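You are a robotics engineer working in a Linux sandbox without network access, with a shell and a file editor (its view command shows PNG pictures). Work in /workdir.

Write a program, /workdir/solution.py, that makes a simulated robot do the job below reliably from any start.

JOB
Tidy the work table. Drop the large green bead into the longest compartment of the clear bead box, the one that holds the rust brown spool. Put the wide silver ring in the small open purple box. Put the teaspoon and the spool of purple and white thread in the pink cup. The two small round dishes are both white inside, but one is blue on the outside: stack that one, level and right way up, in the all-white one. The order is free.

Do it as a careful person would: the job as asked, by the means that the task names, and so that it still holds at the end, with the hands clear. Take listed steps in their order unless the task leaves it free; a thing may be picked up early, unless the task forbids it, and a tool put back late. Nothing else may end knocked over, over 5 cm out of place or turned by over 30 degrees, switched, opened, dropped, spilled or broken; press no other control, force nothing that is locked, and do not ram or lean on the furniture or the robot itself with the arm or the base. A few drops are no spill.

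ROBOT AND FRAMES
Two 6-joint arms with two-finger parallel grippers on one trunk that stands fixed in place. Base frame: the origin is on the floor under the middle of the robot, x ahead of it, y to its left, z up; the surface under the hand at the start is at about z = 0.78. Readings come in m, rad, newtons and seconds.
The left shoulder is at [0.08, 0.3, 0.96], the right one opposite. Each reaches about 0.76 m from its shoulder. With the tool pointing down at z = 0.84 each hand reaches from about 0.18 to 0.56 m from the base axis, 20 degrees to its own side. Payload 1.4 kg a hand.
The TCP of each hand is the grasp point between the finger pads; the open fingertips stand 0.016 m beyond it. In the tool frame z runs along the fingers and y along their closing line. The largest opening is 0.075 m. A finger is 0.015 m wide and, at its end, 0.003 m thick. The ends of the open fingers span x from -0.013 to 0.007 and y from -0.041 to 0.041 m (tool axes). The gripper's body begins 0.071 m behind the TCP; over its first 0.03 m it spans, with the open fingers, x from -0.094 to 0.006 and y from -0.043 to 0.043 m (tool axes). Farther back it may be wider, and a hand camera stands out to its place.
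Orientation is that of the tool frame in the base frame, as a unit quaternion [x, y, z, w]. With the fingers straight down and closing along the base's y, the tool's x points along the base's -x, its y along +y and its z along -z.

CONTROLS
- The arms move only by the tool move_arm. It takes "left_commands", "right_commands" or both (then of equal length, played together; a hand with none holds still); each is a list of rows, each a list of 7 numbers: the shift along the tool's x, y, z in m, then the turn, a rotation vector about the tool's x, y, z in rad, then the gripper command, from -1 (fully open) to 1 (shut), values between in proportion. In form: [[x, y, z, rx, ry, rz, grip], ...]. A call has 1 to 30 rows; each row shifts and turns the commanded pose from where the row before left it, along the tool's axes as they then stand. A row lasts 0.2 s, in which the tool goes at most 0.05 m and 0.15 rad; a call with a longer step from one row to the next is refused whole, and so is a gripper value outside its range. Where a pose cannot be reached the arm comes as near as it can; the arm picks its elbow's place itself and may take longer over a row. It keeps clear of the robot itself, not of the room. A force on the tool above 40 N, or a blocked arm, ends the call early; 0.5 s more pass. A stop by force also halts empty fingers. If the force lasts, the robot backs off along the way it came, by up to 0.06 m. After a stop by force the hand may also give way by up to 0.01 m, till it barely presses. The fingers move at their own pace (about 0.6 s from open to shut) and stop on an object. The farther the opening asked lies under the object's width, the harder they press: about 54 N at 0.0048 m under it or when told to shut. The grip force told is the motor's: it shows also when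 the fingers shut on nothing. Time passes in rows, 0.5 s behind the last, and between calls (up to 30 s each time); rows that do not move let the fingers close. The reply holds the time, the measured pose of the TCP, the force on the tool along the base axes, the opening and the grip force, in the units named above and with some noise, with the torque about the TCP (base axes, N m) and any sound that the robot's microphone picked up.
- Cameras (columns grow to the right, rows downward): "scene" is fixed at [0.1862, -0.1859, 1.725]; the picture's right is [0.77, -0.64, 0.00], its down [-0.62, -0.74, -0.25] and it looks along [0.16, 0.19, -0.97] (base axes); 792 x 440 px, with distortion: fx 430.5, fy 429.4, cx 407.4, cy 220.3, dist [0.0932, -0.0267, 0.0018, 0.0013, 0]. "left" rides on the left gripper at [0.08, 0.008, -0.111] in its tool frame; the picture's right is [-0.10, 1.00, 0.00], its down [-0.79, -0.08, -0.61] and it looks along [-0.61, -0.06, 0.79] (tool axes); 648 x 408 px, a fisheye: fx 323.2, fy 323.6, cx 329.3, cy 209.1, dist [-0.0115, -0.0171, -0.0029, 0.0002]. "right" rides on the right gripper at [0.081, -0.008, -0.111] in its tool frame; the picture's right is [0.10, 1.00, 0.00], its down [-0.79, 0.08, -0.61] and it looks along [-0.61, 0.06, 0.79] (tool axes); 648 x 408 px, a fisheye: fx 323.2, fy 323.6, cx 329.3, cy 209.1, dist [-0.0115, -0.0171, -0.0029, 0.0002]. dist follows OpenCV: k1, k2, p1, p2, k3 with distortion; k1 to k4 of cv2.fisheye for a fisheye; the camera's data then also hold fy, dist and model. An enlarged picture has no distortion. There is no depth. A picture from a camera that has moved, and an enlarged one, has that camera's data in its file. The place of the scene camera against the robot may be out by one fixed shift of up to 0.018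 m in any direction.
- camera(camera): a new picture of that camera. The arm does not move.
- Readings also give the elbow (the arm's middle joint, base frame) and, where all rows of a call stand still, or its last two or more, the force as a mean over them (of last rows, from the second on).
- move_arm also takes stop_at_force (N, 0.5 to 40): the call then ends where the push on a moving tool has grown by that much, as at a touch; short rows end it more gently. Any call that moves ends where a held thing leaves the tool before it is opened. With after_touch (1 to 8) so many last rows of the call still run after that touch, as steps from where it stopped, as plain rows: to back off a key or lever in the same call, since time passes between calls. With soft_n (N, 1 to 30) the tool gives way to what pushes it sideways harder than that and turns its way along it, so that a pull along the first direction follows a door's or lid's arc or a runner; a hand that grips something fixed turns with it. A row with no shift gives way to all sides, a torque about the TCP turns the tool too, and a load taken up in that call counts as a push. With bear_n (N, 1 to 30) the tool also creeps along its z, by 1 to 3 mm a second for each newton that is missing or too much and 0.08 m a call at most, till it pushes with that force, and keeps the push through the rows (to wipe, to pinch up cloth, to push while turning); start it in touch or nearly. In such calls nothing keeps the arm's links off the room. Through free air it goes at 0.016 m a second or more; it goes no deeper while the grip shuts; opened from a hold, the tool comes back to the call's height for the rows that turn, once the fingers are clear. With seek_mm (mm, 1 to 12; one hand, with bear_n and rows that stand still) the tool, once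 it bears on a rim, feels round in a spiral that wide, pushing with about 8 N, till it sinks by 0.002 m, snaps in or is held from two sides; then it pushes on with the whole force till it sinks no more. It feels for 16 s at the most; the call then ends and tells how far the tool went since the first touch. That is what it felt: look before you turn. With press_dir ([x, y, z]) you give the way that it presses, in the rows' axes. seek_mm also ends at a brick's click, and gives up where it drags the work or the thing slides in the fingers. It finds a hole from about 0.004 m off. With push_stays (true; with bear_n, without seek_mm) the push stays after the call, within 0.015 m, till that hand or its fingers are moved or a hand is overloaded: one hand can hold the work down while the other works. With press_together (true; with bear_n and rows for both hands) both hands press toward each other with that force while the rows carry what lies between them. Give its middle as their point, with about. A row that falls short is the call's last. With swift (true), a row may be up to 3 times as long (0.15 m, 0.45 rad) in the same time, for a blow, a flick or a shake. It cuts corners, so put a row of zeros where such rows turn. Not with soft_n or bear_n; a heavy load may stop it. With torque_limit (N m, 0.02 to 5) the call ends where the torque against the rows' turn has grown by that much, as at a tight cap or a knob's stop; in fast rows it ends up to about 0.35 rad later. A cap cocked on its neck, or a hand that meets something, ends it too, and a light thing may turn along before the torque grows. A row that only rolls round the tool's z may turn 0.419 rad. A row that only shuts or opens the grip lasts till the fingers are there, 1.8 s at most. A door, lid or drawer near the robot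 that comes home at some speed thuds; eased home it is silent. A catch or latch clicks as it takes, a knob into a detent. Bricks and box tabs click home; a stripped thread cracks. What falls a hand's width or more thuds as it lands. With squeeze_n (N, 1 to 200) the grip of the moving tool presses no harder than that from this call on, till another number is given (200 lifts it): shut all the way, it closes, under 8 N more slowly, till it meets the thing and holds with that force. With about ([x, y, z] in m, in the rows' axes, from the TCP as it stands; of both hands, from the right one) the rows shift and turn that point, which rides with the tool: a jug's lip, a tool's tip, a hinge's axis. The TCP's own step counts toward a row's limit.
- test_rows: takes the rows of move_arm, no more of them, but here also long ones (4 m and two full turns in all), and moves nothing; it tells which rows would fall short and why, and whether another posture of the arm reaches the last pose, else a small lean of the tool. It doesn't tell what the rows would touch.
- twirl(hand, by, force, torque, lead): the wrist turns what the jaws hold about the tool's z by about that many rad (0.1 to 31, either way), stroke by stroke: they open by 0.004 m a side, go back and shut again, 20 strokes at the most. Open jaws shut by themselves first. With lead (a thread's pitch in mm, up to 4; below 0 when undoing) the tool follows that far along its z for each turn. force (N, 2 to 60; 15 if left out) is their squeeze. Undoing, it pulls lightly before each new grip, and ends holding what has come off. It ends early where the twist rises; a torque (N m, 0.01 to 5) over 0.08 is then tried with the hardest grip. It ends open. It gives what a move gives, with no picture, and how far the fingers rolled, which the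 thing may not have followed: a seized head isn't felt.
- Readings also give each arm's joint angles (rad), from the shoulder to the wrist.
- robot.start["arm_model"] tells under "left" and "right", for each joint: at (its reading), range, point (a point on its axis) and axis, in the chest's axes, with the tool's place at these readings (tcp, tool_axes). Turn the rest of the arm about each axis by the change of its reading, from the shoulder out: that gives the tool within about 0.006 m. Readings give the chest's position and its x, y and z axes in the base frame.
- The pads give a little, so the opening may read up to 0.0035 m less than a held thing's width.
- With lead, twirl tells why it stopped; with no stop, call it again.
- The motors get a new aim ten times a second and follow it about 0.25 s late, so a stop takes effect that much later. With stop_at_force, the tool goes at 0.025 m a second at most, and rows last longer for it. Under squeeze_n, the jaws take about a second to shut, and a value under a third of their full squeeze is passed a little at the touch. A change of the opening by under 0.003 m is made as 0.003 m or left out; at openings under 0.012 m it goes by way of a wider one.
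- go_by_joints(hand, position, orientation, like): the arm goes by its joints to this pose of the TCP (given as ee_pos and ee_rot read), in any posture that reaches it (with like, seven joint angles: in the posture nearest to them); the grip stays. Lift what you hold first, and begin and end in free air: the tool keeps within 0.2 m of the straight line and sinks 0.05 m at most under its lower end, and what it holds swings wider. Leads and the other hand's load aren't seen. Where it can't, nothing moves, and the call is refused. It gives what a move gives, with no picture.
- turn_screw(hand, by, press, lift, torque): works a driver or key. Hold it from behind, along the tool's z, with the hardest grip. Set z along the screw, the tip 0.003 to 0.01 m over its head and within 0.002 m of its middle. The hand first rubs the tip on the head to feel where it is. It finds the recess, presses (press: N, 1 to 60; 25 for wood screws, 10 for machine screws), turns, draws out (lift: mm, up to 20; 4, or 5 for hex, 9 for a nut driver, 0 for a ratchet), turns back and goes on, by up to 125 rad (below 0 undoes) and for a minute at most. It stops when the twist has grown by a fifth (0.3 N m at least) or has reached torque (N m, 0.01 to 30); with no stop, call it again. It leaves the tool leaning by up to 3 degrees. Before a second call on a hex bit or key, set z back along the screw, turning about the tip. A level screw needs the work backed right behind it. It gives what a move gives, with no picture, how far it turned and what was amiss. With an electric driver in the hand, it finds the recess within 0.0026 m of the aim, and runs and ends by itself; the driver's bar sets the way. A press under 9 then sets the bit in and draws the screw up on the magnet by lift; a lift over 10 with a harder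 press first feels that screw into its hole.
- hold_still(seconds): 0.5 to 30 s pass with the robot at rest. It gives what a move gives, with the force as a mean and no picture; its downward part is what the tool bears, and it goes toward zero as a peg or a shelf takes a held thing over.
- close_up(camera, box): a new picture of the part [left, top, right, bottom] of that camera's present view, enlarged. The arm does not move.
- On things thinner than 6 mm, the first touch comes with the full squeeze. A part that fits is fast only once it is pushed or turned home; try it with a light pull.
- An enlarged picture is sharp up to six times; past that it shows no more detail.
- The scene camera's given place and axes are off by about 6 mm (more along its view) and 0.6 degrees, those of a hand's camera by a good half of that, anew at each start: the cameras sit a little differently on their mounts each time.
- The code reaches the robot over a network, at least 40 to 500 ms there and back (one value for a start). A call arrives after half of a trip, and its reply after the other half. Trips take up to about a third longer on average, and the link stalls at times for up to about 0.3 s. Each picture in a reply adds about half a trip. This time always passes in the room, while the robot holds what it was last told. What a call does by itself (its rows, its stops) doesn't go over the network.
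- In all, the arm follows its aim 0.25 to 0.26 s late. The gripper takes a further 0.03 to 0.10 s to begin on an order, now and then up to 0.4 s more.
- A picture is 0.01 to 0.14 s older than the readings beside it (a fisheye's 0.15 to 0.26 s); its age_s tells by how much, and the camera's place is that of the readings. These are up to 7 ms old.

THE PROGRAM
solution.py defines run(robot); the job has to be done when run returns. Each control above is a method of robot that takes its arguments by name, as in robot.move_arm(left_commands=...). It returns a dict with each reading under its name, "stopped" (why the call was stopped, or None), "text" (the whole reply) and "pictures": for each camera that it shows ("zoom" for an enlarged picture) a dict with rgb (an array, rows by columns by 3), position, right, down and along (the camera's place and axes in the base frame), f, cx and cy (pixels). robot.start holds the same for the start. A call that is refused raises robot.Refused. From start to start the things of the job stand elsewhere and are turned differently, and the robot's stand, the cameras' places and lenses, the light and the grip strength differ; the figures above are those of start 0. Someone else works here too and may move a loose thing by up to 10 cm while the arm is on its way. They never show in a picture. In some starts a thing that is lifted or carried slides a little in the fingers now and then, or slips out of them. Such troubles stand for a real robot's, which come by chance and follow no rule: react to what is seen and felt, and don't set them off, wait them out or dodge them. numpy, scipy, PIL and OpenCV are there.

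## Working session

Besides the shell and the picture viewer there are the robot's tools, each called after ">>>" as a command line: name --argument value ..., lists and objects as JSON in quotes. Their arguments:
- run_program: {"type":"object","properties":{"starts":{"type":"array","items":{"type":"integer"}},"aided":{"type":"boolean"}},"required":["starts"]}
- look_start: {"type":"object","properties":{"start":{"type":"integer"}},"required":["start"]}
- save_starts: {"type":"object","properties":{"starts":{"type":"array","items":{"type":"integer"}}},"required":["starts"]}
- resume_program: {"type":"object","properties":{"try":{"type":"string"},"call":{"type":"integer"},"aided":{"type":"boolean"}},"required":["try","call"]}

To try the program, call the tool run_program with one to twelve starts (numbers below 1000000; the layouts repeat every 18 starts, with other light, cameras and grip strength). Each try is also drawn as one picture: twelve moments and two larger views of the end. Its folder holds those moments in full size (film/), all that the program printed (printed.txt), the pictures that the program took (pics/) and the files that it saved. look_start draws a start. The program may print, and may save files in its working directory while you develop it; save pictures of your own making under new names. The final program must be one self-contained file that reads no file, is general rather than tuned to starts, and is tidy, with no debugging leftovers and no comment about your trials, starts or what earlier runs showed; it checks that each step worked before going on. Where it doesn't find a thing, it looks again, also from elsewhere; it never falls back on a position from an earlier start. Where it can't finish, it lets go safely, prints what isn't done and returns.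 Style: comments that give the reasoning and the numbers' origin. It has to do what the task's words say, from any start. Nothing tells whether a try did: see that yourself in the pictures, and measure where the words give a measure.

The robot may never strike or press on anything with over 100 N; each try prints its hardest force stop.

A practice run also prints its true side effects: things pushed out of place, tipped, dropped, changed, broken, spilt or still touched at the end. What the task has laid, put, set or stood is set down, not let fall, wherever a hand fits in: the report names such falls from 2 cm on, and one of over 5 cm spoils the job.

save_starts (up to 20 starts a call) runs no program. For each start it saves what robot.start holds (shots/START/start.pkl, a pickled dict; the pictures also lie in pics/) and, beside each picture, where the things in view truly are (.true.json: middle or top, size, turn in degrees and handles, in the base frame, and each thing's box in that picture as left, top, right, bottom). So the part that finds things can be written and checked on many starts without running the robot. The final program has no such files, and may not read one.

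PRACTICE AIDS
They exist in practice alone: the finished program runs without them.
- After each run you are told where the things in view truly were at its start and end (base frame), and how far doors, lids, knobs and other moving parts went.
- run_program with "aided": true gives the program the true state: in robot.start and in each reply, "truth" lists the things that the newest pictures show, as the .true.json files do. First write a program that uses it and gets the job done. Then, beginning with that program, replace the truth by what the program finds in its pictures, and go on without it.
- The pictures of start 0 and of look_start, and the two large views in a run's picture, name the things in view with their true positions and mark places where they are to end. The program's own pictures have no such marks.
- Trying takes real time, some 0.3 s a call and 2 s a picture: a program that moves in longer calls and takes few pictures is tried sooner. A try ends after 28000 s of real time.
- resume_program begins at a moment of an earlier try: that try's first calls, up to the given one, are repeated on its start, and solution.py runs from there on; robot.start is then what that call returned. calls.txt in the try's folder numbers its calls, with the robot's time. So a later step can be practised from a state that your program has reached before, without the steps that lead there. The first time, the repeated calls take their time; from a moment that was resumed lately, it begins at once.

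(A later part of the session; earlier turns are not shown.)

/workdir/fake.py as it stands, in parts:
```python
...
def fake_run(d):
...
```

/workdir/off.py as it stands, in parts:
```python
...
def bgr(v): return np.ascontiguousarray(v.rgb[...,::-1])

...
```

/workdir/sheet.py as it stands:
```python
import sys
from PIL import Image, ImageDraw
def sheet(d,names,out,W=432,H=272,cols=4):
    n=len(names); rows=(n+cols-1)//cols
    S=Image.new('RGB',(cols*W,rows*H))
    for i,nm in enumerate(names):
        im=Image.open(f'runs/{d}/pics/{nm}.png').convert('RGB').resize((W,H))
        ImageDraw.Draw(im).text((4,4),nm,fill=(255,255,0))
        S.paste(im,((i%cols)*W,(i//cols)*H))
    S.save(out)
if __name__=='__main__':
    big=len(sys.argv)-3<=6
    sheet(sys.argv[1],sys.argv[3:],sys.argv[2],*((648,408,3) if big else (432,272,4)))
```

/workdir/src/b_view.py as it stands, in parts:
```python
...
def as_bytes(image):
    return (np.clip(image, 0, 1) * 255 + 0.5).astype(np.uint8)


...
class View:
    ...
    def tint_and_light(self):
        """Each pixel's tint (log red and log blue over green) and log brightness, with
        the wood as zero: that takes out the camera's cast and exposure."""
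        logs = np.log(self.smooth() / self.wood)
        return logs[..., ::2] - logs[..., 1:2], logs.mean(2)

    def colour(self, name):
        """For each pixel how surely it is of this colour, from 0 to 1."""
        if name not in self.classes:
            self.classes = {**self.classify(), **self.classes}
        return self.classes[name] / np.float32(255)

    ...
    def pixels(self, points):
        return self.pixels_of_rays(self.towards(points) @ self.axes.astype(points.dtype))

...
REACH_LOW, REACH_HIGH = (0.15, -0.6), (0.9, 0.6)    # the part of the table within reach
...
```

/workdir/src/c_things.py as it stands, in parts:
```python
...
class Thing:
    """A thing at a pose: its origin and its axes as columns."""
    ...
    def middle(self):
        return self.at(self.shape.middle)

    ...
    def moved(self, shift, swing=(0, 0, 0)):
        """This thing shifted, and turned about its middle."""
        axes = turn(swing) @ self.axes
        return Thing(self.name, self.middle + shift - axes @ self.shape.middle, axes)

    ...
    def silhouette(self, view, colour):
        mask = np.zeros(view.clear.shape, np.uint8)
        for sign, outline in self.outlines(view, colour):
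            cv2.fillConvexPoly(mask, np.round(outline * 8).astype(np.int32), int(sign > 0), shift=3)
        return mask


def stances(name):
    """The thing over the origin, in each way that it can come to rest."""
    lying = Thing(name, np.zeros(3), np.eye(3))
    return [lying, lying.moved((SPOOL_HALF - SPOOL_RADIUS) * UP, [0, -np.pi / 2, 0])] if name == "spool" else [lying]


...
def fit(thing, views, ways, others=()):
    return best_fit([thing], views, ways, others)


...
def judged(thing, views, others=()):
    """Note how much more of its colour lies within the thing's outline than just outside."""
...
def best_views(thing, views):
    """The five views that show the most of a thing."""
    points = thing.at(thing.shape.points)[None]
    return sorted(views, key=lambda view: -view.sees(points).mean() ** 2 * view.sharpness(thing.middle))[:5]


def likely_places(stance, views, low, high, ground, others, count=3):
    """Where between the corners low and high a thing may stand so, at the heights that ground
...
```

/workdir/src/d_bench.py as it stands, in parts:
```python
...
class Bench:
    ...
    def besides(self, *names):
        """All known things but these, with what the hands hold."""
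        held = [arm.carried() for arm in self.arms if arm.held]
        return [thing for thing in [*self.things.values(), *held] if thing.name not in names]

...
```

```bash
cd /workdir; cat src/c_things.py
```

```text
# ------------------------------------------------------------------ the things

def circle(radius, z, count=24):
    return radius * level(np.arange(count) * 2 * np.pi / count) + z * UP


def circles(*profile):
    return np.concatenate([circle(radius, z) for radius, z in profile])


def block_edges(middle, half):
    """Points along a block's edges, which a fisheye shows bent."""
    points = np.stack(grid(*[np.linspace(-1, 1, 5)] * 3), -1)
    return np.unique(middle + half * points[(np.abs(points) == 1).sum(1) >= 2], axis=0)


def lathed(profile, thickness, order=(0, 1, 2)):
    """Distance to a wall of this thickness whose line (radius, z) is turned about the z axis."""
    starts, steps = np.array(profile[:-1]), np.diff(profile, axis=0)

    def distance(points):
        x, y, z = (points[..., k] for k in order)
        r, nearest = np.hypot(x, y), np.inf
        for (r0, z0), (dr, dz) in zip(starts, steps):
            along = np.clip(((r - r0) * dr + (z - z0) * dz) / (dr * dr + dz * dz), 0, 1)
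            nearest = np.minimum(nearest, np.hypot(r - r0 - along * dr, z - z0 - along * dz))
        return nearest - thickness / 2
    return distance


def blocks(*corners):
    """Distance to blocks, each given by its lowest and its highest corner."""
    def distance(points):
        nearest = np.inf
        for low, high in corners:
            beyond = np.maximum(low - points, points - high)
            outside, inside = np.linalg.norm(np.maximum(beyond, 0), axis=-1), np.minimum(beyond.max(-1), 0)
            nearest = np.minimum(nearest, outside + inside)
        return nearest
    return distance


class Shape:
    """A kind of thing in its own frame, which has its origin under the thing's middle.

    layers: for each colour the convex parts that show in it. hole: a part that does not.
    distance: of points from the solid thing. period: the turn after which it looks the same.
    unseen: parts that take up room but are not looked for."""

    def __init__(self, layers, distance, period=0.0, hole=None, unseen=()):
        self.layers, self.distance, self.period, self.hole = layers, distance, period, hole
        shown = np.concatenate([part for parts in layers.values() for part in parts])
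        self.points = np.concatenate([shown, *unseen])
        self.radius = np.hypot(*shown[:, :2].T).max()
        self.middle = (shown[:, 2].min() + shown[:, 2].max()) / 2 * UP

    def signed_parts(self, colour):
        return [(1, part) for part in self.layers[colour]] + ([] if self.hole is None else [(-1, self.hole)])


DISH_RADIUS, DISH_HEIGHT = 0.055, 0.024
NESTED = 0.011                      # how much higher one dish stands in the other
DISH_HULL = circles((0.033, 0.0), (DISH_RADIUS, DISH_HEIGHT))
DISH_WALL = lathed([(0.0, 0.003), (0.032, 0.003), (0.0535, 0.0225)], 0.005)
BEAD_HULL = circles((0.0055, 0.0), (0.0085, 0.004), (0.0085, 0.010), (0.0055, 0.014))
CUP_FLOOR, CUP_HEIGHT, CUP_INSIDE = 0.004, 0.075, (0.0255, 0.039)    # inside radius at floor and rim
CUP_HULL = circles((0.028, 0.0), (0.0415, CUP_HEIGHT))
SPOOL_RADIUS, SPOOL_HALF = 0.019, 0.0455
BOX_FLOOR = 0.003
# The teaspoon's handle as (x, height, half width), and its bowl.
HANDLE = np.array([[-0.070, 0.002, 0.004], [-0.052, 0.002, 0.0047], [-0.010, 0.009, 0.0035], [0.025, 0.0125, 0.0025]])
HANDLE_PARTS = [np.array([[x, side * half, z + up] for x, z, half in HANDLE[k:k + 2]
                          for side in (-1, 1) for up in (-0.001, 0.001)]) for k in range(3)]
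BOWL = np.concatenate([circle(1, 0) * [0.023, 0.0145, 0] + [0.047, 0, 0.012],
                       circle(1, 0, 12) * [0.012, 0.0075, 0] + [0.047, 0, 0.003]])
# The bead box: the long compartment runs along x; its spool lies toward -x.
CASE_HALF, CASE_HEIGHT, CELL_Y, CELL_HALF = np.array([0.121, 0.086]), 0.038, -0.0215, 0.020
RUST_MIDDLE = np.array([-0.044, CELL_Y, 0.033])

SHAPES = {
    "bead": Shape({"green": [BEAD_HULL]}, lathed([(0.0, 0.007), (0.002, 0.007)], 0.014)),
    "ring": Shape({"silver": [circles((0.0145, 0.003), (0.013, 0.006))]},
                  lathed([(0.0115, 0.0029), (0.0115, 0.0031)], 0.006), hole=circle(0.009, 0.005)),
    "purple box": Shape({"purple": [block_edges([0, 0, 0.013], [0.043, 0.043, 0.013])]},
                        blocks(([-0.043, -0.043, 0], [0.043, 0.043, BOX_FLOOR]),
                               *[([-0.043, y, 0], [0.043, y + 0.003, 0.026]) for y in (-0.043, 0.04)],
                               *[([x, -0.043, 0], [x + 0.003, 0.043, 0.026]) for x in (-0.043, 0.04)]), np.pi / 2),
    "cup": Shape({"pink": [CUP_HULL]}, lathed([(0.0, 0.0025), (0.027, 0.0025), (0.0405, 0.0735)], 0.003)),
    "fallen cup": Shape({"pink": [(CUP_HULL - CUP_HEIGHT / 2 * UP) @ turn([0, rad(-80), 0]) + 0.034 * UP]},
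                        None, 2 * np.pi),
    "spool": Shape({"spool": [circles((0.012, -SPOOL_HALF), *[(0.0185, x) for x in np.linspace(-0.039, 0.039, 4)],
                                      (0.012, SPOOL_HALF))[:, [2, 0, 1]] + SPOOL_RADIUS * UP]},
                   lambda p: lathed([(0.013, -0.04), (0.013, 0.04)], 0.012, (1, 2, 0))(p - SPOOL_RADIUS * UP), np.pi),
    # What shows of the bead and the spool once they are in their goals.
    "pale bead": Shape({"greenish": [BEAD_HULL]}, None),
    "spool's top": Shape({"yellow": [circle(0.013, 0.0)]}, None),
    # The spoon in the cup can lean any way, so all the room within its handle's reach counts as taken.
    "standing spoon": Shape({"silver": [circles((0.04, CUP_HEIGHT), (0.065, 0.14))]},
                            lathed([(0.01, 0.08), (0.035, 0.11), (0.0, 0.11)], 0.06)),
    "spoon": Shape({"silver": [BOWL, *HANDLE_PARTS]},
                   blocks(([-0.07, -0.005, 0], [-0.02, 0.005, 0.008]), ([-0.02, -0.004, 0.005], [0.025, 0.004, 0.014]),
                          ([0.025, -0.0145, 0], [0.07, 0.0145, 0.014])), 2 * np.pi),
    "white dish": Shape({"white": [DISH_HULL]}, DISH_WALL),
    "blue dish": Shape({"white": [circle(DISH_RADIUS, DISH_HEIGHT)]}, DISH_WALL, unseen=[circle(0.033, 0.0)]),
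    "dish's outside": Shape({"navy": [DISH_HULL]}, None, hole=circle(DISH_RADIUS, DISH_HEIGHT)),
    "bead box": Shape({"clear": [np.concatenate([block_edges([0, 0, 0], [*CASE_HALF - 0.004, 0]),
                                                 block_edges([0, 0, CASE_HEIGHT], [*CASE_HALF, 0])])],
                       "rust": [block_edges(RUST_MIDDLE, [0.042, 0.015, 0.002])]},
                      blocks(([*-CASE_HALF, 0], [CASE_HALF[0], CELL_Y - CELL_HALF, CASE_HEIGHT]),
                             ([-CASE_HALF[0], CELL_Y + CELL_HALF, 0], [*CASE_HALF, CASE_HEIGHT]),
                             ([*-CASE_HALF, 0], [0, 0, CASE_HEIGHT]), ([*-CASE_HALF, 0], [*CASE_HALF, 0.002]),
                             ([CASE_HALF[0] - 0.005, -CASE_HALF[1], 0], [*CASE_HALF, CASE_HEIGHT])), 2 * np.pi),
}


class Thing:
    """A thing at a pose: its origin and its axes as columns."""

    def __init__(self, name, position, axes):
        self.name, self.shape, self.position, self.axes = name, SHAPES[name], position, axes
        self.contrast = self.seen = 0.0     # how well it matched, and how much of it was in sight

    def at(self, points):
        return self.position + points @ self.axes.T

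    @property
    def middle(self):
        return self.at(self.shape.middle)

    @property
    def match(self):
        """Its contrast, less if only a part shows: a part of a look-alike matches all too easily."""
        return self.contrast * min(1, self.seen / 0.8)

    def own(self, points):
        return (points - self.position) @ self.axes

    def distance(self, points):
        return self.shape.distance(self.own(points))

    def into(self, tcp, axes):
        """This thing, posed in a tool's axes."""
        return Thing(self.name, (self.position - tcp) @ axes, axes.T @ self.axes)

    def out_of(self, tcp, axes):
        """This thing, posed in a tool's axes, back in the base frame."""
        return Thing(self.name, tcp + axes @ self.position, axes @ self.axes)

    @property
    def level_ways(self):
        return ANY_WAY[[0, 1, 5] if self.shape.period else [0, 1]]

    def moved(self, shift, swing=(0, 0, 0)):
        """This thing shifted, and turned about its middle."""
        axes = turn(swing) @ self.axes
        return Thing(self.name, self.middle + shift - axes @ self.shape.middle, axes)

    def swung(self, pivot, swing):
        return Thing(self.name, pivot + turn(swing) @ (self.position - pivot), turn(swing) @ self.axes)

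    def named(self, name):
        """Another shape in this thing's place."""
        return Thing(name, self.position, self.axes)

    def outlines(self, view, colour):
        return [(sign, cv2.convexHull(view.pixels(self.at(part)).astype(np.float32))[:, 0])
                for sign, part in self.shape.signed_parts(colour)]

    def silhouette(self, view, colour):
        mask = np.zeros(view.clear.shape, np.uint8)
        for sign, outline in self.outlines(view, colour):
            cv2.fillConvexPoly(mask, np.round(outline * 8).astype(np.int32), int(sign > 0), shift=3)
        return mask


def stances(name):
    """The thing over the origin, in each way that it can come to rest."""
    lying = Thing(name, np.zeros(3), np.eye(3))
    return [lying, lying.moved((SPOOL_HALF - SPOOL_RADIUS) * UP, [0, -np.pi / 2, 0])] if name == "spool" else [lying]


def apart(a, b):
    """How far the points of a thing are from where they were, allowing for its symmetry."""
    return cdist(a.at(a.shape.points), b.at(b.shape.points)).min(1).max()


# ------------------------------------------------------------------ finding things

# A thing that is there shows a contrast of 0.55 to 0.95; look-alikes mostly under 0.5, and 0.6 at the most.
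FAIR, SURE, CERTAIN = 0.4, 0.55, 0.68
RIM_SEEN = 0.45                     # a dish shows an edge round 0.7 to 0.95 of its rim, less behind the fingers
# The ways a fit may move a thing, each by a first step: shifts, then turns.
ANY_WAY = np.diag([0.003, 0.003, 0.003, 0.05, 0.05, 0.05])


def sum_inside(row_sums, outline):
    """The sum of an image inside a convex outline, from its running sums along the
    rows (Green's theorem). It changes smoothly with the outline, which a fit needs."""
    closed = np.concatenate([outline, outline[:1]])
    marks = np.concatenate([[0], np.cumsum(np.linalg.norm(np.diff(closed, axis=0), axis=1))])
    at = np.linspace(0, marks[-1], 161)
    x, y = np.interp(at, marks, closed[:, 0]), np.interp(at, marks, closed[:, 1])
    return map_coordinates(row_sums, [(y[1:] + y[:-1]) / 2 + 1, (x[1:] + x[:-1]) / 2 + 0.5],
                           order=1, mode="nearest") @ np.diff(y)


def fit(thing, views, ways, others=()):
    return best_fit([thing], views, ways, others)


def best_fit(guesses, views, ways, others):
    """Move the best of the guesses in the given ways till its outlines best enclose its colours."""
    sums = [(view, colour, np.pad((2 * view.colour(colour) - 1) * view.telling(others), 1).cumsum(1))
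            for view in views for colour in guesses[0].shape.layers]

    def match(trial):
        return sum(sign * sum_inside(row_sums, outline) for view, colour, row_sums in sums
                   for sign, outline in trial.outlines(view, colour))

    def cost(x):    # the first term holds back what the pictures do not tell
        return 0.5 * x @ x - match(thing.moved(*np.split(x @ ways, 2)))

    thing, x = max(guesses, key=match), np.zeros(len(ways))
    for size in (1.5, 0.5):
        x = minimize(cost, x, method="Nelder-Mead", options={
            "initial_simplex": x + size * np.vstack([np.zeros(len(x)), np.eye(len(x))]),
            "xatol": 0.05, "fatol": 1.0, "maxfev": 60 * len(x)}).x
    return judged(thing.moved(*np.split(x @ ways, 2)), views, others)


def judged(thing, views, others=()):
    """Note how much more of its colour lies within the thing's outline than just outside."""
    contrasts = []
    for colour in thing.shape.layers:
        inside, round_it, seen = np.zeros(2), np.zeros(2), [0.0]
        for view in views:
            mask, weight = thing.silhouette(view, colour), view.telling(others)
            band = (widened(mask, 6) - widened(mask, 1)) * view.clear
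            inside += (view.colour(colour) * weight * mask).sum(), (weight * mask).sum()
            round_it += (view.colour(colour) * weight * band).sum(), band.sum()
            area = sum(sign * cv2.contourArea(outline) for sign, outline in thing.outlines(view, colour))
            seen.append(min(1.0, (weight * mask).sum() / (area + 1)))
        contrasts.append((inside[0] / (inside[1] + 10) - round_it[0] / (round_it[1] + 10), max(seen)))
    thing.contrast, thing.seen = np.mean(contrasts, 0)
    return thing


def best_views(thing, views):
    """The five views that show the most of a thing."""
    points = thing.at(thing.shape.points)[None]
    return sorted(views, key=lambda view: -view.sees(points).mean() ** 2 * view.sharpness(thing.middle))[:5]


def likely_places(stance, views, low, high, ground, others, count=3):
    """Where between the corners low and high a thing may stand so, at the heights that ground
    gives: the best matches of its outline from above with the mean of the views' colours."""
    shape = stance.shape
    step = 0.002 if shape.radius < 0.1 else 0.004
    half = int((shape.radius + 0.012) / step)
    points = plane_points(np.subtract(low, half * step), np.add(high, half * step), step, stance.middle[2])
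    points[..., 2] += ground(points)
    maps = {colour: overhead(views, colour, points, others) for colour in shape.layers}
    best, headings, places = -np.inf, 0.0, []
    for heading in np.arange(0, shape.period + 1e-6, 0.006 / shape.radius):
        score = 0
        for colour in shape.layers:
            mask = np.zeros((2 * half + 1,) * 2, np.uint8)
            for sign, part in shape.signed_parts(colour):
                flat = (stance.at(part) @ turn(heading * UP).T)[:, 1::-1] / step + half
                cv2.fillConvexPoly(mask, cv2.convexHull(np.round(flat * 8).astype(np.int32)), int(sign > 0), shift=3)
            band = widened(mask, 4) - mask
            template = (mask / mask.sum() - band / band.sum()).astype(np.float32)
            score += cv2.matchTemplate(maps[colour], template, cv2.TM_CCORR)
        best, headings = np.maximum(best, score), np.where(score > best, heading, headings)
    for _ in range(count):
        i, j = np.unravel_index(best.argmax(), best.shape)
        if best[i, j] < 0.1:
            break
        places.append(stance.moved(points[i + half, j + half] - stance.middle, headings[i, j] * UP))
        cv2.circle(best, (int(j), int(i)), int(shape.radius / step), 0, -1)
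    return places


def candidates(name, views, low, high, ground, others, least=FAIR):
    """All matches of a thing standing on that ground that have the least contrast given, the best first."""
    found = [fit(guess, best_views(guess, views), guess.level_ways, others)
             for stance in stances(name) for guess in likely_places(stance, views, low, high, ground, others)]
    return sorted((thing for thing in found if thing.contrast > least and thing.seen > 0.4),
                  key=lambda thing: -thing.contrast)


def rust_in_place(case, views):
    """Whether the bead box has stayed, by its rust brown spool. The box itself has too faint an outline for a view
    or two. From low down the walls hide up to three quarters of the spool, but what shows must be in its place."""
    area = inside = round_about = 0
    for view in views:
        place, rust = case.silhouette(view, "rust") * view.clear, view.colour("rust") * view.clear
        surround = view.covered([case.at(block_edges(RUST_MIDDLE, [0.1, 0.05, 0.002]))])
        area += place.sum()
        inside += (rust * place).sum()
        round_about += (rust * surround).sum()
    return inside > max(0.15 * area, 0.5 * round_about, 10)


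def rim_pixels(view, middle):
    """Going outward from a dish's bright middle, the first steep fall in brightness on each line."""
    spokes = view.pixels(middle) + np.arange(10, 200)[:, None, None] * circle(1, 0, 120)[:, :2]
    light, clear = (cv2.remap(image, spokes.astype(np.float32), None, cv2.INTER_LINEAR)
                    for image in (view.tint_and_light()[1], view.clear.astype(np.float32)))
    fall = light[:-4] - light[4:]
    edge = (fall[:-1] > 0.1) & (fall[:-1] > fall[1:]) & np.minimum.accumulate(clear > 0.99)[5:]
    return spokes[edge.argmax(0) + 2, np.arange(120)][edge.any(0)]


def fit_rim(dish, views):
    """Fit a dish's place and slant to the edge of its white inside, which stands out against glare and
    grey walls too. Its contrast is then the share of the rim in which such an edge was found."""
    def gaps(x):    # in pixels, from each edge point to the rim
        rim = dish.moved(*np.split(x @ ANY_WAY[:5], 2)).at(circle(DISH_RADIUS - 0.001, DISH_HEIGHT, 90))
        return np.concatenate([
            np.interp(heading_of(found - middle), heading_of(outline), np.hypot(*outline.T), period=2 * np.pi)
            - np.hypot(*(found - middle).T) for view, middle, found in zip(views, middles, edges)
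            for outline in [view.pixels(rim) - middle]])

    middles = [view.pixels(dish.at(DISH_HEIGHT * UP)) for view in views]
    edges, x = [rim_pixels(view, dish.at(DISH_HEIGHT * UP)) for view in views], np.zeros(5)
    for noise in (8.0, 3.0, 1.0):
        x = least_squares(lambda x: np.append(softened(gaps(x)[:, None] / noise), 0.6 * x), x, max_nfev=20).x
    new = dish.moved(*np.split(x @ ANY_WAY[:5], 2))
    new.contrast = (np.abs(gaps(x)) < 1.5).sum() / (120 * len(views))
    return new


class Slab:
    """A level rectangle that things can lie on: it encloses the large patches of its
    colour, or only the one under a thing that stands on it."""

    def __init__(self, colour, views, top, under=None):
        points = plane_points(REACH_LOW, REACH_HIGH, 0.004, top)
        patch = overhead(views, colour, points, [under] if under else []) > 0.5
        near = np.linalg.norm(points - under.position, axis=-1) < under.shape.radius if under else np.ones_like(patch)
        patch = patch | near if under else patch
        _, labels, stats, _ = cv2.connectedComponentsWithStats(
            cv2.morphologyEx(patch.astype(np.uint8), cv2.MORPH_OPEN, np.ones((4, 4), np.uint8)))
        kept = [label for label in np.unique(labels[near]) if label and stats[label, cv2.CC_STAT_AREA] > 300]
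        enclosed = points[np.isin(labels, kept)][:, :2].astype(np.float32)
        middle, size, angle = cv2.minAreaRect(enclosed) if kept else ((0, 0), (0, 0), 0)
        self.middle, self.half, self.axes = np.array([*middle, top]), np.array(size) / 2 + 0.003, turn(rad(angle) * UP)

    @property
    def outline(self):
        return self.middle + block_edges(0, [*self.half, 0]) @ self.axes.T

    def beyond_edges(self, points):
        return np.abs((points - self.middle) @ self.axes)[..., :2] - self.half

    def beside(self, points):
        """How far points lie outside it."""
        return self.beyond_edges(points).max(-1)
```

```bash
cd /workdir; python3 sheet.py 054_start440 /tmp/s.png 004_left 007_left 010_left 012_left 015_left 017_left 020_left 022_left 064_left 068_left 071_left 075_left 078_left 433_right 439_right 441_right; cat src/d_bench.py
```

```text
# ------------------------------------------------------------------ the bench

# Poses of the left hand as (x, y, z, heading, tilt, roll), in degrees; the right hand takes
# their mirror images. They show the whole reach and turn every joint, 0.18 m over the table.
SURVEY = [(0.40, 0.30, 0.97, 0, 0, 0), (0.42, 0.30, 0.96, 90, 0, 0), (0.29, 0.30, 0.99, 0, 0, 0),
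          (0.45, 0.32, 1.02, 10, 20, 0), (0.56, 0.17, 1.02, -10, 35, 0), (0.60, 0.13, 1.00, -20, 40, 90),
          (0.45, 0.10, 1.00, -25, 20, 0), (0.50, 0.08, 1.00, -25, 25, -90), (0.42, 0.14, 0.98, -100, 22, 0),
          (0.38, 0.28, 0.96, -110, 0, 0), (0.27, 0.12, 0.99, -25, 0, 0)]
PARKED = (0.25, 0.52, 0.98, 40, 0, 0)
# The beam that carries the arms, their feet and the camera's pole, with the margin that the robot keeps.
TRUNK = blocks(([-0.2, -0.44, 0.7], [0.16, 0.44, 0.885]), ([0.0, -0.04, 0.8], [0.13, 0.04, 1.8]),
               *[([-0.02, y - 0.06, 0.8], [0.13, y + 0.06, 1.0]) for y in (-0.3, 0.3)])
CAMERA_SEAT = np.array([0.08, 0.0, -0.111])
VOXEL, CLUTTER_HEIGHT = 0.01, 0.13


def strayed_from(point):
    """The corners of the area in which a thing may be: it may be moved by 0.1 m, and its place is not known exactly."""
    return point[:2] - 0.125, point[:2] + 0.125


def posture(arm, x, y, z, heading, tilt, roll):
    """The true angles at which the arm reads this pose, mirrored for the right arm."""
    axes = tool_axes(rad(arm.sign * heading), rad(tilt), rad(arm.sign * roll))
    return arm.kin.solve(np.array([x, arm.sign * y, z]) + arm.kin.shift, axes) + arm.zeros


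def in_base(tcps, axes, points):
    """Points given in tool axes, for each of many poses."""
    return tcps[:, None] + points @ np.swapaxes(axes, 1, 2)


def arm_balls(arm, postures):
    """Middles and radii of balls that fill the hand behind its fingers, and the links."""
    elbow, wrist, hub, tcps, axes = arm.kin.chain(postures)
    links = [hub, (hub + wrist) / 2] + [wrist + part * (elbow - wrist) for part in np.linspace(0, 1, 6)]
    return (np.concatenate([in_base(tcps, axes, HAND_BALLS[:, :3]), np.stack(links, 1)], 1),
            np.append(HAND_BALLS[:, 3], [0.045] * len(links)))


def claimed_balls(arm):
    """Balls that fill an arm with its fingers, where it is and where it is about to go."""
    postures = np.array([arm.angles, *arm.ahead[::2]])
    balls, radii = arm_balls(arm, postures)
    fingers = in_base(*arm.kin.pose(postures), np.array([[0.0, 0.0, 0.0], [-0.02, 0.0, -0.04]]))
    return np.concatenate([balls, fingers], 1).reshape(-1, 3), np.tile(np.append(radii, [0.04, 0.05]), len(postures))


def both_fingers(opening):
    depths = np.array([TIP, 0.01, 0.003, -0.005, -0.013, -0.024, -0.035, -0.048, -0.06])
    return np.concatenate([finger_points(opening, side, depths) for side in (-1, 1)])


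class Bench:
    """The two arms and what they know of the table."""

    def __init__(self, robot):
        readings = dict(robot.start)
        self.arms = [Arm(robot, name, readings) for name in ("left", "right")]
        self.things = {}            # what stands on the table, by name
        self.inside = {}            # for each thing that lies in its goal, the goal's name
        self.laid_anew = set()      # the names of those that were taken and laid down again
        self.hard_to_see = None     # the name of one that was just missed though it was there
        self.mat = self.scale = None    # the slabs; the scale is the one under a raised dish
        self.clutter = None         # distance to all else, on a grid
        self.first_views, self.first_things = [], []    # the table as it was found

    def other(self, arm):
        return self.arms[arm is self.arms[0]]

    def besides(self, *names):
        """All known things but these, with what the hands hold."""
        held = [arm.carried() for arm in self.arms if arm.held]
        return [thing for thing in [*self.things.values(), *held] if thing.name not in names]

    def ground(self, points):
        """The height of what a thing would lie on at these points."""
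        height = np.full(points.shape[:-1], TABLE)
        for slab in filter(None, (self.mat, self.scale)):
            height[slab.beside(points) < 0] = slab.middle[2]
        return height

    def surely_table(self, points):
        """Whether points lie between the mat and the things as they first stood. The table's
        edges are hard to tell from the wooden floor, but they cannot run there."""
        things = [thing.at(thing.shape.points) for thing in self.first_things]
        edges = ConvexHull(np.concatenate([self.mat.outline, *things])[:, :2]).equations
        return (points[..., :2] @ edges[:, :2].T + edges[:, 2]).max(-1) < 0

    def update(self, thing):
        """Note a thing's new place; what lies in it has gone along."""
        for name, goal in self.inside.items():
            if goal == thing.name:
                self.things[name] = self.things[name].moved(thing.position - self.things[goal].position)
        self.things[thing.name] = thing

    # ---- the first look round

    def survey(self):
        views = []
        for arm in self.arms:
            tcp = arm.pose[0]
            arm.slide(np.array([tcp[0], tcp[1], max(tcp[2], 0.96)]), speed=0.15)
        for arm in self.arms:
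            for pose in SURVEY:
                with contextlib.suppress(Setback):      # a view from where it got to serves as well
                    arm.follow(joint_path(arm.intended, posture(arm, *pose)))
                views.append(arm.look())
            arm.follow(joint_path(arm.intended, posture(arm, *PARKED)))
        if calibrate(self.arms, views) < 300:
            print("Little of the table's grain could be matched; the arms may be some millimetres out.")
        self.take_stock(views)

    def take_stock(self, views):
        self.mat = Slab("mat", views, MAT)
        self.arms[0].grain = self.arms[1].grain = Grain(views, self.mat)
        for name in ("cup", "purple box", "bead box", "bead", "spool"):
            self.search(name, views, FAIR)
        self.tell_dishes_apart(views)
        for name in ("spoon", "ring"):      # bare metal last, when its look-alikes are known
            self.search(name, views, FAIR)
        self.map_clutter(views)
        self.first_views, self.first_things = views, list(self.things.values())
        for view in views:
            view.classes.clear()            # they fill much memory and are seldom needed again

    def search(self, name, views, least, round_about=None):
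        """Look in these views for a thing with the least contrast given, all over the
        table or as far as it may have strayed from a point. True if it was found."""
        low, high = (REACH_LOW, REACH_HIGH) if round_about is None else strayed_from(round_about)
        if name == "blue dish":
            guesses = likely_places(stances(name)[0], views, low, high, self.ground, self.besides(name))
            if "white dish" in self.things:     # it may have slipped and lie partly on that
                on_white = self.things["white dish"].at(circle(0.03, NESTED, 6))
                guesses += [Thing(name, point, np.eye(3)) for point in on_white]
            return self.search_dish(views, guesses)
        for thing in candidates(name, views, low, high, self.ground, self.besides(name)):
            if thing.match > max(least, CERTAIN) or thing.match > least and not self.was_always_there(thing):
                self.update(thing)
                return True
        return False

    def search_dish(self, views, guesses):
        """Look for the blue dish by its rim, which also tells how high and how slanting it lies."""
        white = self.things.get("white dish")
        rims = [fit_rim(guess, best_views(guess, views)[:2]) for guess in guesses]
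        for rim in sorted(rims, key=lambda rim: -rim.contrast):
            if rim.contrast > RIM_SEEN and (white is None or np.linalg.norm(rim.position - white.position) > 0.007):
                if judged(rim, views).contrast > 0.25:
                    self.update(rim)
                    return True
        return False

    def was_always_there(self, thing):
        """Whether the first views show something else like a thing in its place: then it may be a look-alike."""
        if any(first.name == thing.name and apart(first, thing) < 0.02 for first in self.first_things):
            return False
        return judged(thing.moved(0), best_views(thing, self.first_views), self.first_things).contrast > 0.25

    def tell_dishes_apart(self, views):
        """Find the two white rims, at whatever height, and see which has a blue wall under it."""
        others, rims = self.besides("white dish", "blue dish"), []
        for guess in likely_places(stances("blue dish")[0], views, REACH_LOW, REACH_HIGH,
                                   lambda points: TABLE + 0.015, others, 5):
            rim = fit(guess, best_views(guess, views), ANY_WAY[:3], others)
            if rim.contrast > FAIR and abs(rim.position[2] - TABLE - 0.02) < 0.04:
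                rims.append(rim)
        for rim in sorted(rims, key=lambda rim: -rim.contrast)[:2]:
            whole, shares = rim.named("white dish"), np.zeros(2)
            for view in views:
                wall = cv2.erode(whole.silhouette(view, "white") & ~rim.silhouette(view, "white") & view.clear,
                                 np.ones((3, 3), np.uint8))
                shares += (view.colour("navy") * wall).sum(), (view.colour("white") * wall).sum()
            dish = rim if shares[0] > shares[1] else whole
            if dish.name not in self.things:
                if dish.position[2] > TABLE + 0.012 and self.scale is None:
                    self.scale = Slab("black", views, dish.position[2], dish)
                dish.position[2] = self.ground(dish.position)
                self.things[dish.name] = fit(dish, best_views(dish, views), dish.level_ways, others)

    def map_clutter(self, views):
        """Space is free where a view sees through it to the table or to a known thing.
        All other space counts as taken, up to the height of the tallest clutter."""
        level_points = plane_points(REACH_LOW, REACH_HIGH, VOXEL, TABLE)
        layers = np.arange(0, CLUTTER_HEIGHT + 0.05, VOXEL)
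        points = (level_points[:, :, None] + layers[:, None] * UP).reshape(len(level_points), -1, 3)
        free = np.zeros(points.shape[:2])
        for view in views:
            bare = np.maximum(view.colour("wood") + view.colour("mat"), 0)
            for thing in self.things.values():
                for colour in thing.shape.layers:
                    bare = np.maximum(bare, widened(thing.silhouette(view, colour), 3))
            if self.scale is not None:
                bare = np.maximum(bare, view.covered([self.scale.outline]))
            # Closing takes out studs, seams and the fringes between colours.
            bare = cv2.morphologyEx(bare, cv2.MORPH_CLOSE, np.ones((7, 7), np.uint8)) * view.clear
            free += view.sample(bare, points) > 0.7
        free = (free > 0).reshape(*level_points.shape[:2], -1) | (layers > CLUTTER_HEIGHT)
        taken = ~np.maximum.accumulate(free, axis=2)        # nothing floats
        taken[:, :, :2] = False                             # papers and the like are no obstacle to the hand's bulk
        self.clutter = distance_transform_edt(~taken) * VOXEL - VOXEL / 2

    # ---- keeping clear

    def distance(self, points, skip=(), give=0.0):
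        """From points to the nearest thing or clutter, or to the table and the scale, which count
        as lower by give. Farther than 0.05 m is not told apart."""
        nearest = np.minimum(points[..., 2] + give - TABLE, 0.1)
        if self.scale is not None:
            above = points[..., 2] - self.scale.middle[2]
            # Its tare key, which no finger may touch, is 18 mm across and sits 22 mm from both edges in a corner.
            off_key = np.linalg.norm(self.scale.beyond_edges(points) + 0.022, axis=-1) - 0.017
            nearest = np.min([nearest, np.maximum(above + give, self.scale.beside(points)),
                              np.maximum(above - 0.004, off_key)], 0)
        low = points[..., 2] < TABLE + CLUTTER_HEIGHT + 0.07
        points = points[low]
        some = map_coordinates(self.clutter, ((points - [*REACH_LOW, TABLE]) / VOXEL).T, order=1, mode="nearest")
        for thing in self.things.values():
            if thing.name not in skip:
                near = ((points - thing.middle) ** 2).sum(1) < (thing.shape.radius + 0.07) ** 2
                some[near] = np.minimum(some[near], thing.distance(points[near]))
        nearest[low] = np.minimum(nearest[low], some)
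        return nearest

    def clearances(self, arm, postures, opening, skip=()):
        """For each posture the room round the fingers (which may just touch the table), and round the rest."""
        tcps, axes = arm.kin.pose(postures)
        fingers = self.distance(in_base(tcps, axes, both_fingers(opening)), skip, 0.01).min(1)
        balls, radii = arm_balls(arm, postures)
        room = self.distance(balls, skip)
        room[:, :len(HAND_BALLS)] = np.minimum(room, TRUNK(balls))[:, :len(HAND_BALLS)]
        theirs, their_radii = claimed_balls(self.other(arm))
        apart = (cdist(balls.reshape(-1, 3), theirs) - their_radii).min(1).reshape(room.shape) - 0.04
        fingers_apart = (cdist(tcps, theirs) - their_radii).min(1) - 0.05
        return fingers, np.minimum((np.minimum(room, apart) - radii).min(1), fingers_apart)

    def load_clearance(self, arm, held, postures, skip=()):
        points = in_base(*arm.kin.pose(postures), held.at(held.shape.points))
        return self.distance(points, skip).min(1)

    def shortfall(self, arm, path):
        """By how much a path comes nearer to anything than it should."""
        tcps = arm.kin.pose(path)[0]
        # An empty hand passes 0.1 m over the table, and so over whatever may have been moved unseen.
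        below = self.load_clearance(arm, arm.held, path) if arm.held else tcps[:, 2] - TIP - TABLE - 0.075
        room = np.array([*self.clearances(arm, path, arm.opening), below])
        # The soft arm cuts corners by a centimetre or two; the ends have the room they have.
        way = np.cumsum(np.linalg.norm(np.diff(tcps, axis=0, prepend=tcps[:1]), axis=1))
        wanted = np.minimum(0.025, np.minimum(room[:, :1] + 0.2 * way, room[:, -1:] + 0.2 * (way[-1] - way)) - 0.003)
        return max(0.0, (wanted - room).max())

    def travel(self, arm, goal, onward=()):
        """Go to a posture by the lowest way that keeps well clear of everything, provided
        that the robot would also go on through the postures onward. False if there is none."""
        def raised(q, part):        # toward a posture with the hand 0.27 m over the table
            return q + part * (np.array([q[0], 0.35, 1.15, 1.1, q[4], q[5]]) - q)

        def drawn_in(q):            # the same nearer to the shoulder, where it passes the other arm
            return np.array([q[0], -0.1, 1.0, 1.2, np.pi / 2, q[5]])

        arm.come_out()
        start = arm.intended
        ways = [[start, raised(start, first), raised(goal, second), goal] for first, second in
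                [(0, 0), (0.2, 0.2), (0.5, 0.1), (0.1, 0.5), (0.5, 0.5), (1, 0.4), (0.4, 1), (1, 1)]]
        ways.append([start, raised(start, 0.6), drawn_in(start), drawn_in(goal), raised(goal, 0.6), goal])
        paths = [np.concatenate([joint_path(a, b) for a, b in zip(stops, stops[1:])]) for stops in ways]
        for shortfall, k in sorted((self.shortfall(arm, path), k) for k, path in enumerate(paths)):
            marks = paths[k][np.linspace(0, len(paths[k]) - 1, 19).astype(int)]
            if shortfall < 0.015 and arm.allows(np.array([*marks, *onward])):
                arm.follow(paths[k], 0.15 if arm.held else 0.22)
                arm.ahead = list(onward)
                return True
        arm.shunned.append((goal, np.inf))
        return False

    def park(self, *arms):
        """Take these arms out of the way; the other one goes first if it bars the way."""
        def parked(arm):
            goal = posture(arm, *PARKED)
            return np.abs(arm.intended - goal).max() < 0.05 or self.travel(arm, goal)

        for arm in arms:
            if not (parked(arm) or parked(self.other(arm)) and parked(arm)):
                arm.slide(arm.pose[0] + 0.04 * UP)
                if not parked(arm):
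                    raise Setback(f"the {arm.name} arm finds no clear way back")

    # ---- looking again

    @property
    def free_to_look(self):
        """The arms that hold nothing, or nothing that hides much."""
        return [arm for arm in self.arms if not arm.held or arm.held.shape.radius < 0.02]

    def viewpoint(self, arm, point, elevation, not_along=()):
        """Score and posture for a look at a point from about this elevation, past the
        other hand, and from another side than the directions not_along."""
        heading, tilt, roll, aside, far = grid(rad(np.arange(-180, 180, 20)), rad([0, 12, 25, 38, 50]),
                                               rad(np.arange(-180, 180, 30)), [-0.4, 0, 0.4], [0.22, 0.3])
        axes = tool_axes(heading, tilt, roll)
        # Some 18 degrees under the picture's top edge the point is clear of the fingers.
        ray = apply(axes, unit(np.stack([np.full_like(aside, -0.33), aside, np.ones_like(aside)], -1)))
        postures = arm.kin.solve(point - far[:, None] * ray - axes @ CAMERA_SEAT, axes)
        score = -10 * np.abs(np.arcsin(-ray[:, 2]) - elevation) - 15 * far - 2 * np.abs(aside)
        for direction in not_along:
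            score -= 8 * np.maximum(unit(ray[:, :2]) @ unit(direction[:2] + 1e-9), 0) ** 2
        score -= 0.5 * np.nan_to_num(np.abs(postures - arm.intended)).max(1) + arm.dislike(postures)
        balls, radii = arm_balls(self.other(arm), self.other(arm).angles[None])
        on_sight_line = point - np.clip(ray @ (point - balls[0]).T, 0, far[:, None])[..., None] * ray[:, None]
        score -= 10 * (np.linalg.norm(on_sight_line - balls, axis=-1) < radii + 0.025).any(1)
        best = np.flatnonzero((arm.slack(postures) > 0.12) & np.isfinite(score))
        best = best[np.argsort(-score[best])[:600]]
        if len(best):
            fingers, rest = self.clearances(arm, postures[best], arm.opening)
            best = best[(fingers > 0.035) & (rest > 0.025) & (arm.kin.pose(postures[best])[0][:, 2] > TABLE + 0.11)]
        return (score[best[0]], postures[best[0]]) if len(best) else (-np.inf, None)

    def look(self, arm):
        """A view without the pixels that the other hand's fingers may hide."""
        view, other = arm.look(), self.other(arm)
        tcp, axes = other.pose
        if np.linalg.norm(tcp - view.position) < 0.4 and unit(tcp - view.position) @ view.axes[:, 2] > 0.5:
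            view.clear &= ~view.covered([tcp + part @ axes.T for part in finger_slices(other.opening)])
        return view

    def look_at(self, point, elevation, arms, not_along=()):
        """A view of a point by the better placed of these arms, in a list; empty if none can get there."""
        for _ in range(4):
            plans = [(*self.viewpoint(arm, point, elevation, not_along), arm) for arm in arms]
            _, goal, arm = max(plans, key=lambda plan: plan[0])
            if goal is not None and self.travel(arm, goal):
                return [self.look(arm)]
        return []

    def look_round(self, point, elevations):
        """Views of a point by the free hands, each from another side. From the second on, yields all so far."""
        views = []
        for elevation in elevations:
            sides = [point - view.position for view in views[-2:] if np.linalg.norm((point - view.position)[:2]) > 0.08]
            views = views + self.look_at(point, elevation, self.free_to_look, sides)
            if len(views) > 1:
                yield views

    def follow_up(self, name, views):
        """Bring a thing's place up to date from fresh views. False if they do not show it."""
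        old = self.things[name]
        if name == "bead box":
            return rust_in_place(old, views)
        if name == "blue dish":
            return self.search_dish(views, [old]) or self.search(name, views, SURE, old.position)
        new = fit(old, views, old.level_ways, self.besides(name))
        if new.seen < 0.7:          # a part of it, such as the spoon's bowl, does not tell how it is turned
            new = fit(old, views, ANY_WAY[:2], self.besides(name))
        stayed = new.contrast > 0.25 and apart(old, new) < 0.005
        if new.seen > 0.4 and new.contrast > (FAIR if stayed else SURE):
            self.update(new)
            return True
        return stayed and new.seen > 0.15 or self.search(name, views, SURE, old.position)

    def in_sight(self, name, views):
        """Whether a hand that has come to a thing may go on. If its views do not show the thing, that is
        looked for and the hand has to come anew; found where it was, it is just hard to see from there."""
        old, hard_to_see, self.hard_to_see = self.things[name], self.hard_to_see, None
        if self.follow_up(name, views) or name == hard_to_see:
            return True
        if not self.find_again(name):
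            raise Setback(f"the {name} is nowhere to be seen")
        if apart(old, self.things[name]) < 0.02:
            self.hard_to_see = name
        return False

    def notice_changes(self, views):
        """Look about for the nearby things that these views do not show where they were."""
        hidden = {"bead box", *self.inside, self.inside.get("blue dish")}
        for name, thing in list(self.things.items()):
            if name not in hidden and max(view.sharpness(thing.middle) for view in views) > 0.3:
                if judged(thing, views, self.besides(name)).contrast < 0.3:
                    self.search(name, views, CERTAIN, thing.position)

    def cup_has_fallen(self):
        """Whether looks from two sides show the cup on its side: that shape then matches better, by 0.1 to 0.3."""
        last, best = self.things["cup"].position, {"cup": 0.0, "fallen cup": 0.0}
        for views, name in itertools.product(self.look_round(last, (1.4, 1.0)), best):
            for thing in candidates(name, views, *strayed_from(last), self.ground, self.besides("cup")):
                best[name] = max(best[name], thing.match)
        return best["fallen cup"] > max(best["cup"] + 0.05, CERTAIN)

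    def find_again(self, name):
        """Look for a thing from above where it was last, then from elsewhere, then all over the table."""
        self.park(*self.arms)
        views = []
        if name in self.things:
            last = self.things[name].middle
            last[2] = self.ground(last)
            for views in self.look_round(last, (1.4, 1.0, 1.0)):
                if (len(views) > 2 or name != "bead box") and self.search(name, views, 0.5, last):
                    return True
        for arm in self.free_to_look:
            self.park(self.other(arm))
            views += [self.look(arm) for pose in SURVEY[2::2] if self.travel(arm, posture(arm, *pose))]
            if views and self.search(name, views, 0.5):
                return True
        return False
```

View /tmp/s.png

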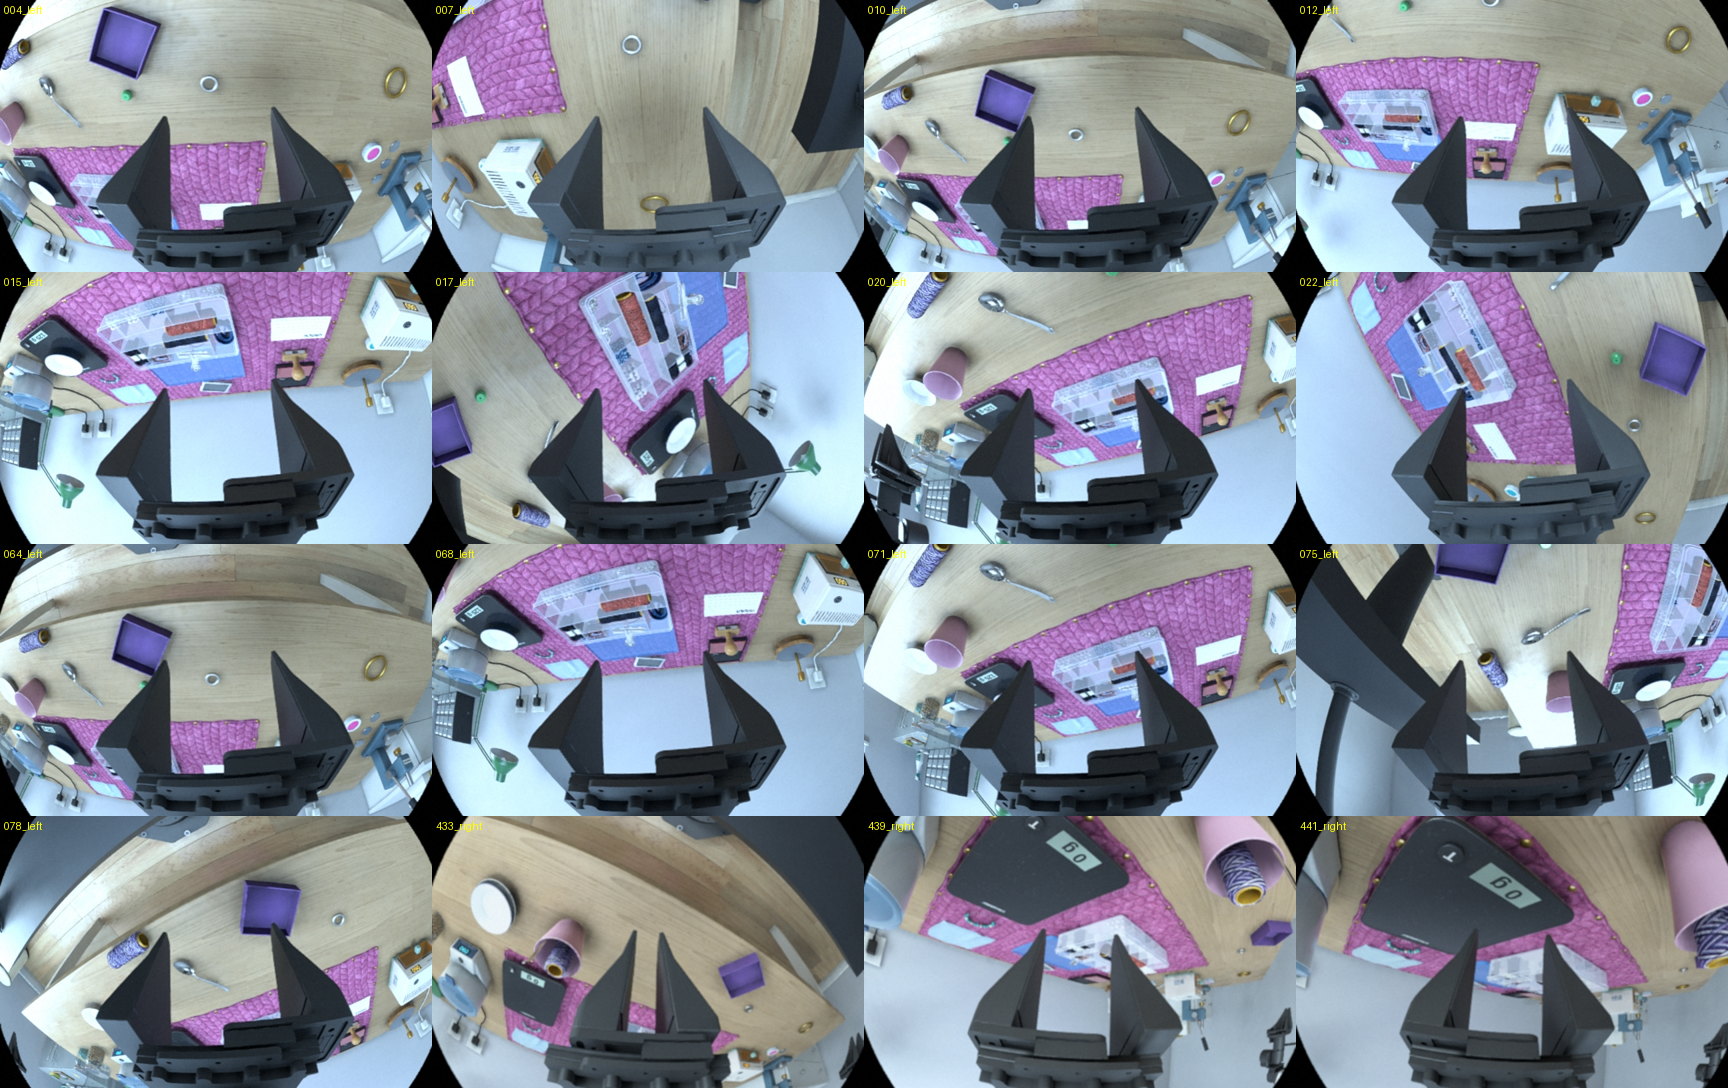

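>>> save_starts --starts '[440]'

```text
shots/440: start.pkl, pics/000_scene.true.json, pics/000_right.true.json, pics/000_left.true.json
```

```bash
cd /workdir; cat > t64.py <<'E'
from fake import *
B,view=fake_run('runs/054_start440')
V=B.first_views
for n,t in B.things.items(): print(n,t.middle.round(3),'%.2f %.2f'%(t.contrast,t.seen))
G=likely_places(stances('ring')[0],V,REACH_LOW,REACH_HIGH,B.ground,B.besides('ring'),8)
for g in G:
    f=fit(g,best_views(g,V),g.level_ways,B.besides('ring')); print(g.middle.round(3),f.middle.round(3),'%.2f %.2f'%(f.contrast,f.seen))
t=Thing('ring',np.array([.449,.286,.78]),np.eye(3)); bv=best_views(t,V)
f=fit(t,bv,t.level_ways,B.besides('ring')); print('true',f.middle.round(4),f.contrast,f.seen)
ims=[]
for v in bv:
    print(v.file,v.wood,'%.2f'%judged(f.moved(0),[v]).contrast)
    c=v.pixels(f.middle).astype(int); sl=np.s_[max(c[1]-40,0):max(c[1]-40,0)+80,c[0]-40:c[0]+40]
    a=bgr(v)[sl]; col=lambda n: cv2.cvtColor(as_bytes(v.colour(n))[sl],cv2.COLOR_GRAY2BGR)
    ims.append(cv2.resize(np.vstack([a,col('silver'),col('wood'),col('white'),col('green')]),None,fx=2.5,fy=2.5,interpolation=cv2.INTER_NEAREST))
    tint,light=v.tint_and_light(); m=f.silhouette(v,'silver')>0; print('  tint',np.median(tint[m],0),np.percentile(tint[m],[10,90],axis=0).round(2).tolist())
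cv2.imwrite('/tmp/s.png',np.hstack(ims))
E
python3 t64.py
```

```text
cup [ 0.457 -0.186  0.817] 0.90 1.00
purple box [0.367 0.165 0.793] 0.84 1.00
bead box [0.733 0.05  0.803] 0.60 1.00
bead [0.458 0.149 0.787] 0.93 1.00
spool [ 0.32  -0.095  0.799] 0.84 1.00
blue dish [ 0.707 -0.235  0.83 ] 0.90 1.00
white dish [ 0.455 -0.352  0.792] 0.87 1.00
spoon [ 0.456 -0.009  0.787] 0.68 1.00
[0.45  0.286 0.785] [0.451 0.286 0.785] 0.33 1.00
[ 0.6  -0.22  0.81] [ 0.603 -0.222  0.81 ] 0.34 1.00
[ 0.6   -0.254  0.81 ] [ 0.602 -0.251  0.81 ] 0.31 1.00
[ 0.602 -0.234  0.81 ] [ 0.603 -0.234  0.81 ] 0.26 1.00
[ 0.596 -0.3    0.81 ] [ 0.594 -0.301  0.81 ] 0.28 1.00
[0.816 0.254 0.789] [0.813 0.256 0.789] 0.44 1.00
[0.654 0.45  0.785] [0.663 0.452 0.785] 0.27 1.00
[0.77  0.256 0.789] [0.774 0.263 0.789] 0.26 1.00
true [0.4512 0.2857 0.7845] 0.3290690690906368 1.0
runs/054_start440/pics/007_left.png [129.5715   123.63396   90.233795] 0.03
  tint [-0.13717638  0.33348238] [[-0.18, 0.28], [-0.09, 0.39]]
runs/054_start440/pics/027_left.png [137.19995  130.88327  115.283424] 0.56
  tint [-0.16022068  0.18691641] [[-0.17, 0.15], [-0.13, 0.21]]
runs/054_start440/pics/004_left.png [129.5715   123.63396   90.233795] 0.04
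  tint [-0.15244138  0.3570599 ] [[-0.18, 0.29], [-0.1, 0.39]]
runs/054_start440/pics/010_left.png [137.19995  130.88327  115.283424] 0.63
  tint [-0.15116039  0.1683473 ] [[-0.17, 0.13], [-0.12, 0.2]]
runs/054_start440/pics/022_left.png [137.19995  130.88327  115.283424] 0.61
  tint [-0.14730023  0.16900125] [[-0.17, 0.11], [-0.11, 0.19]]
```

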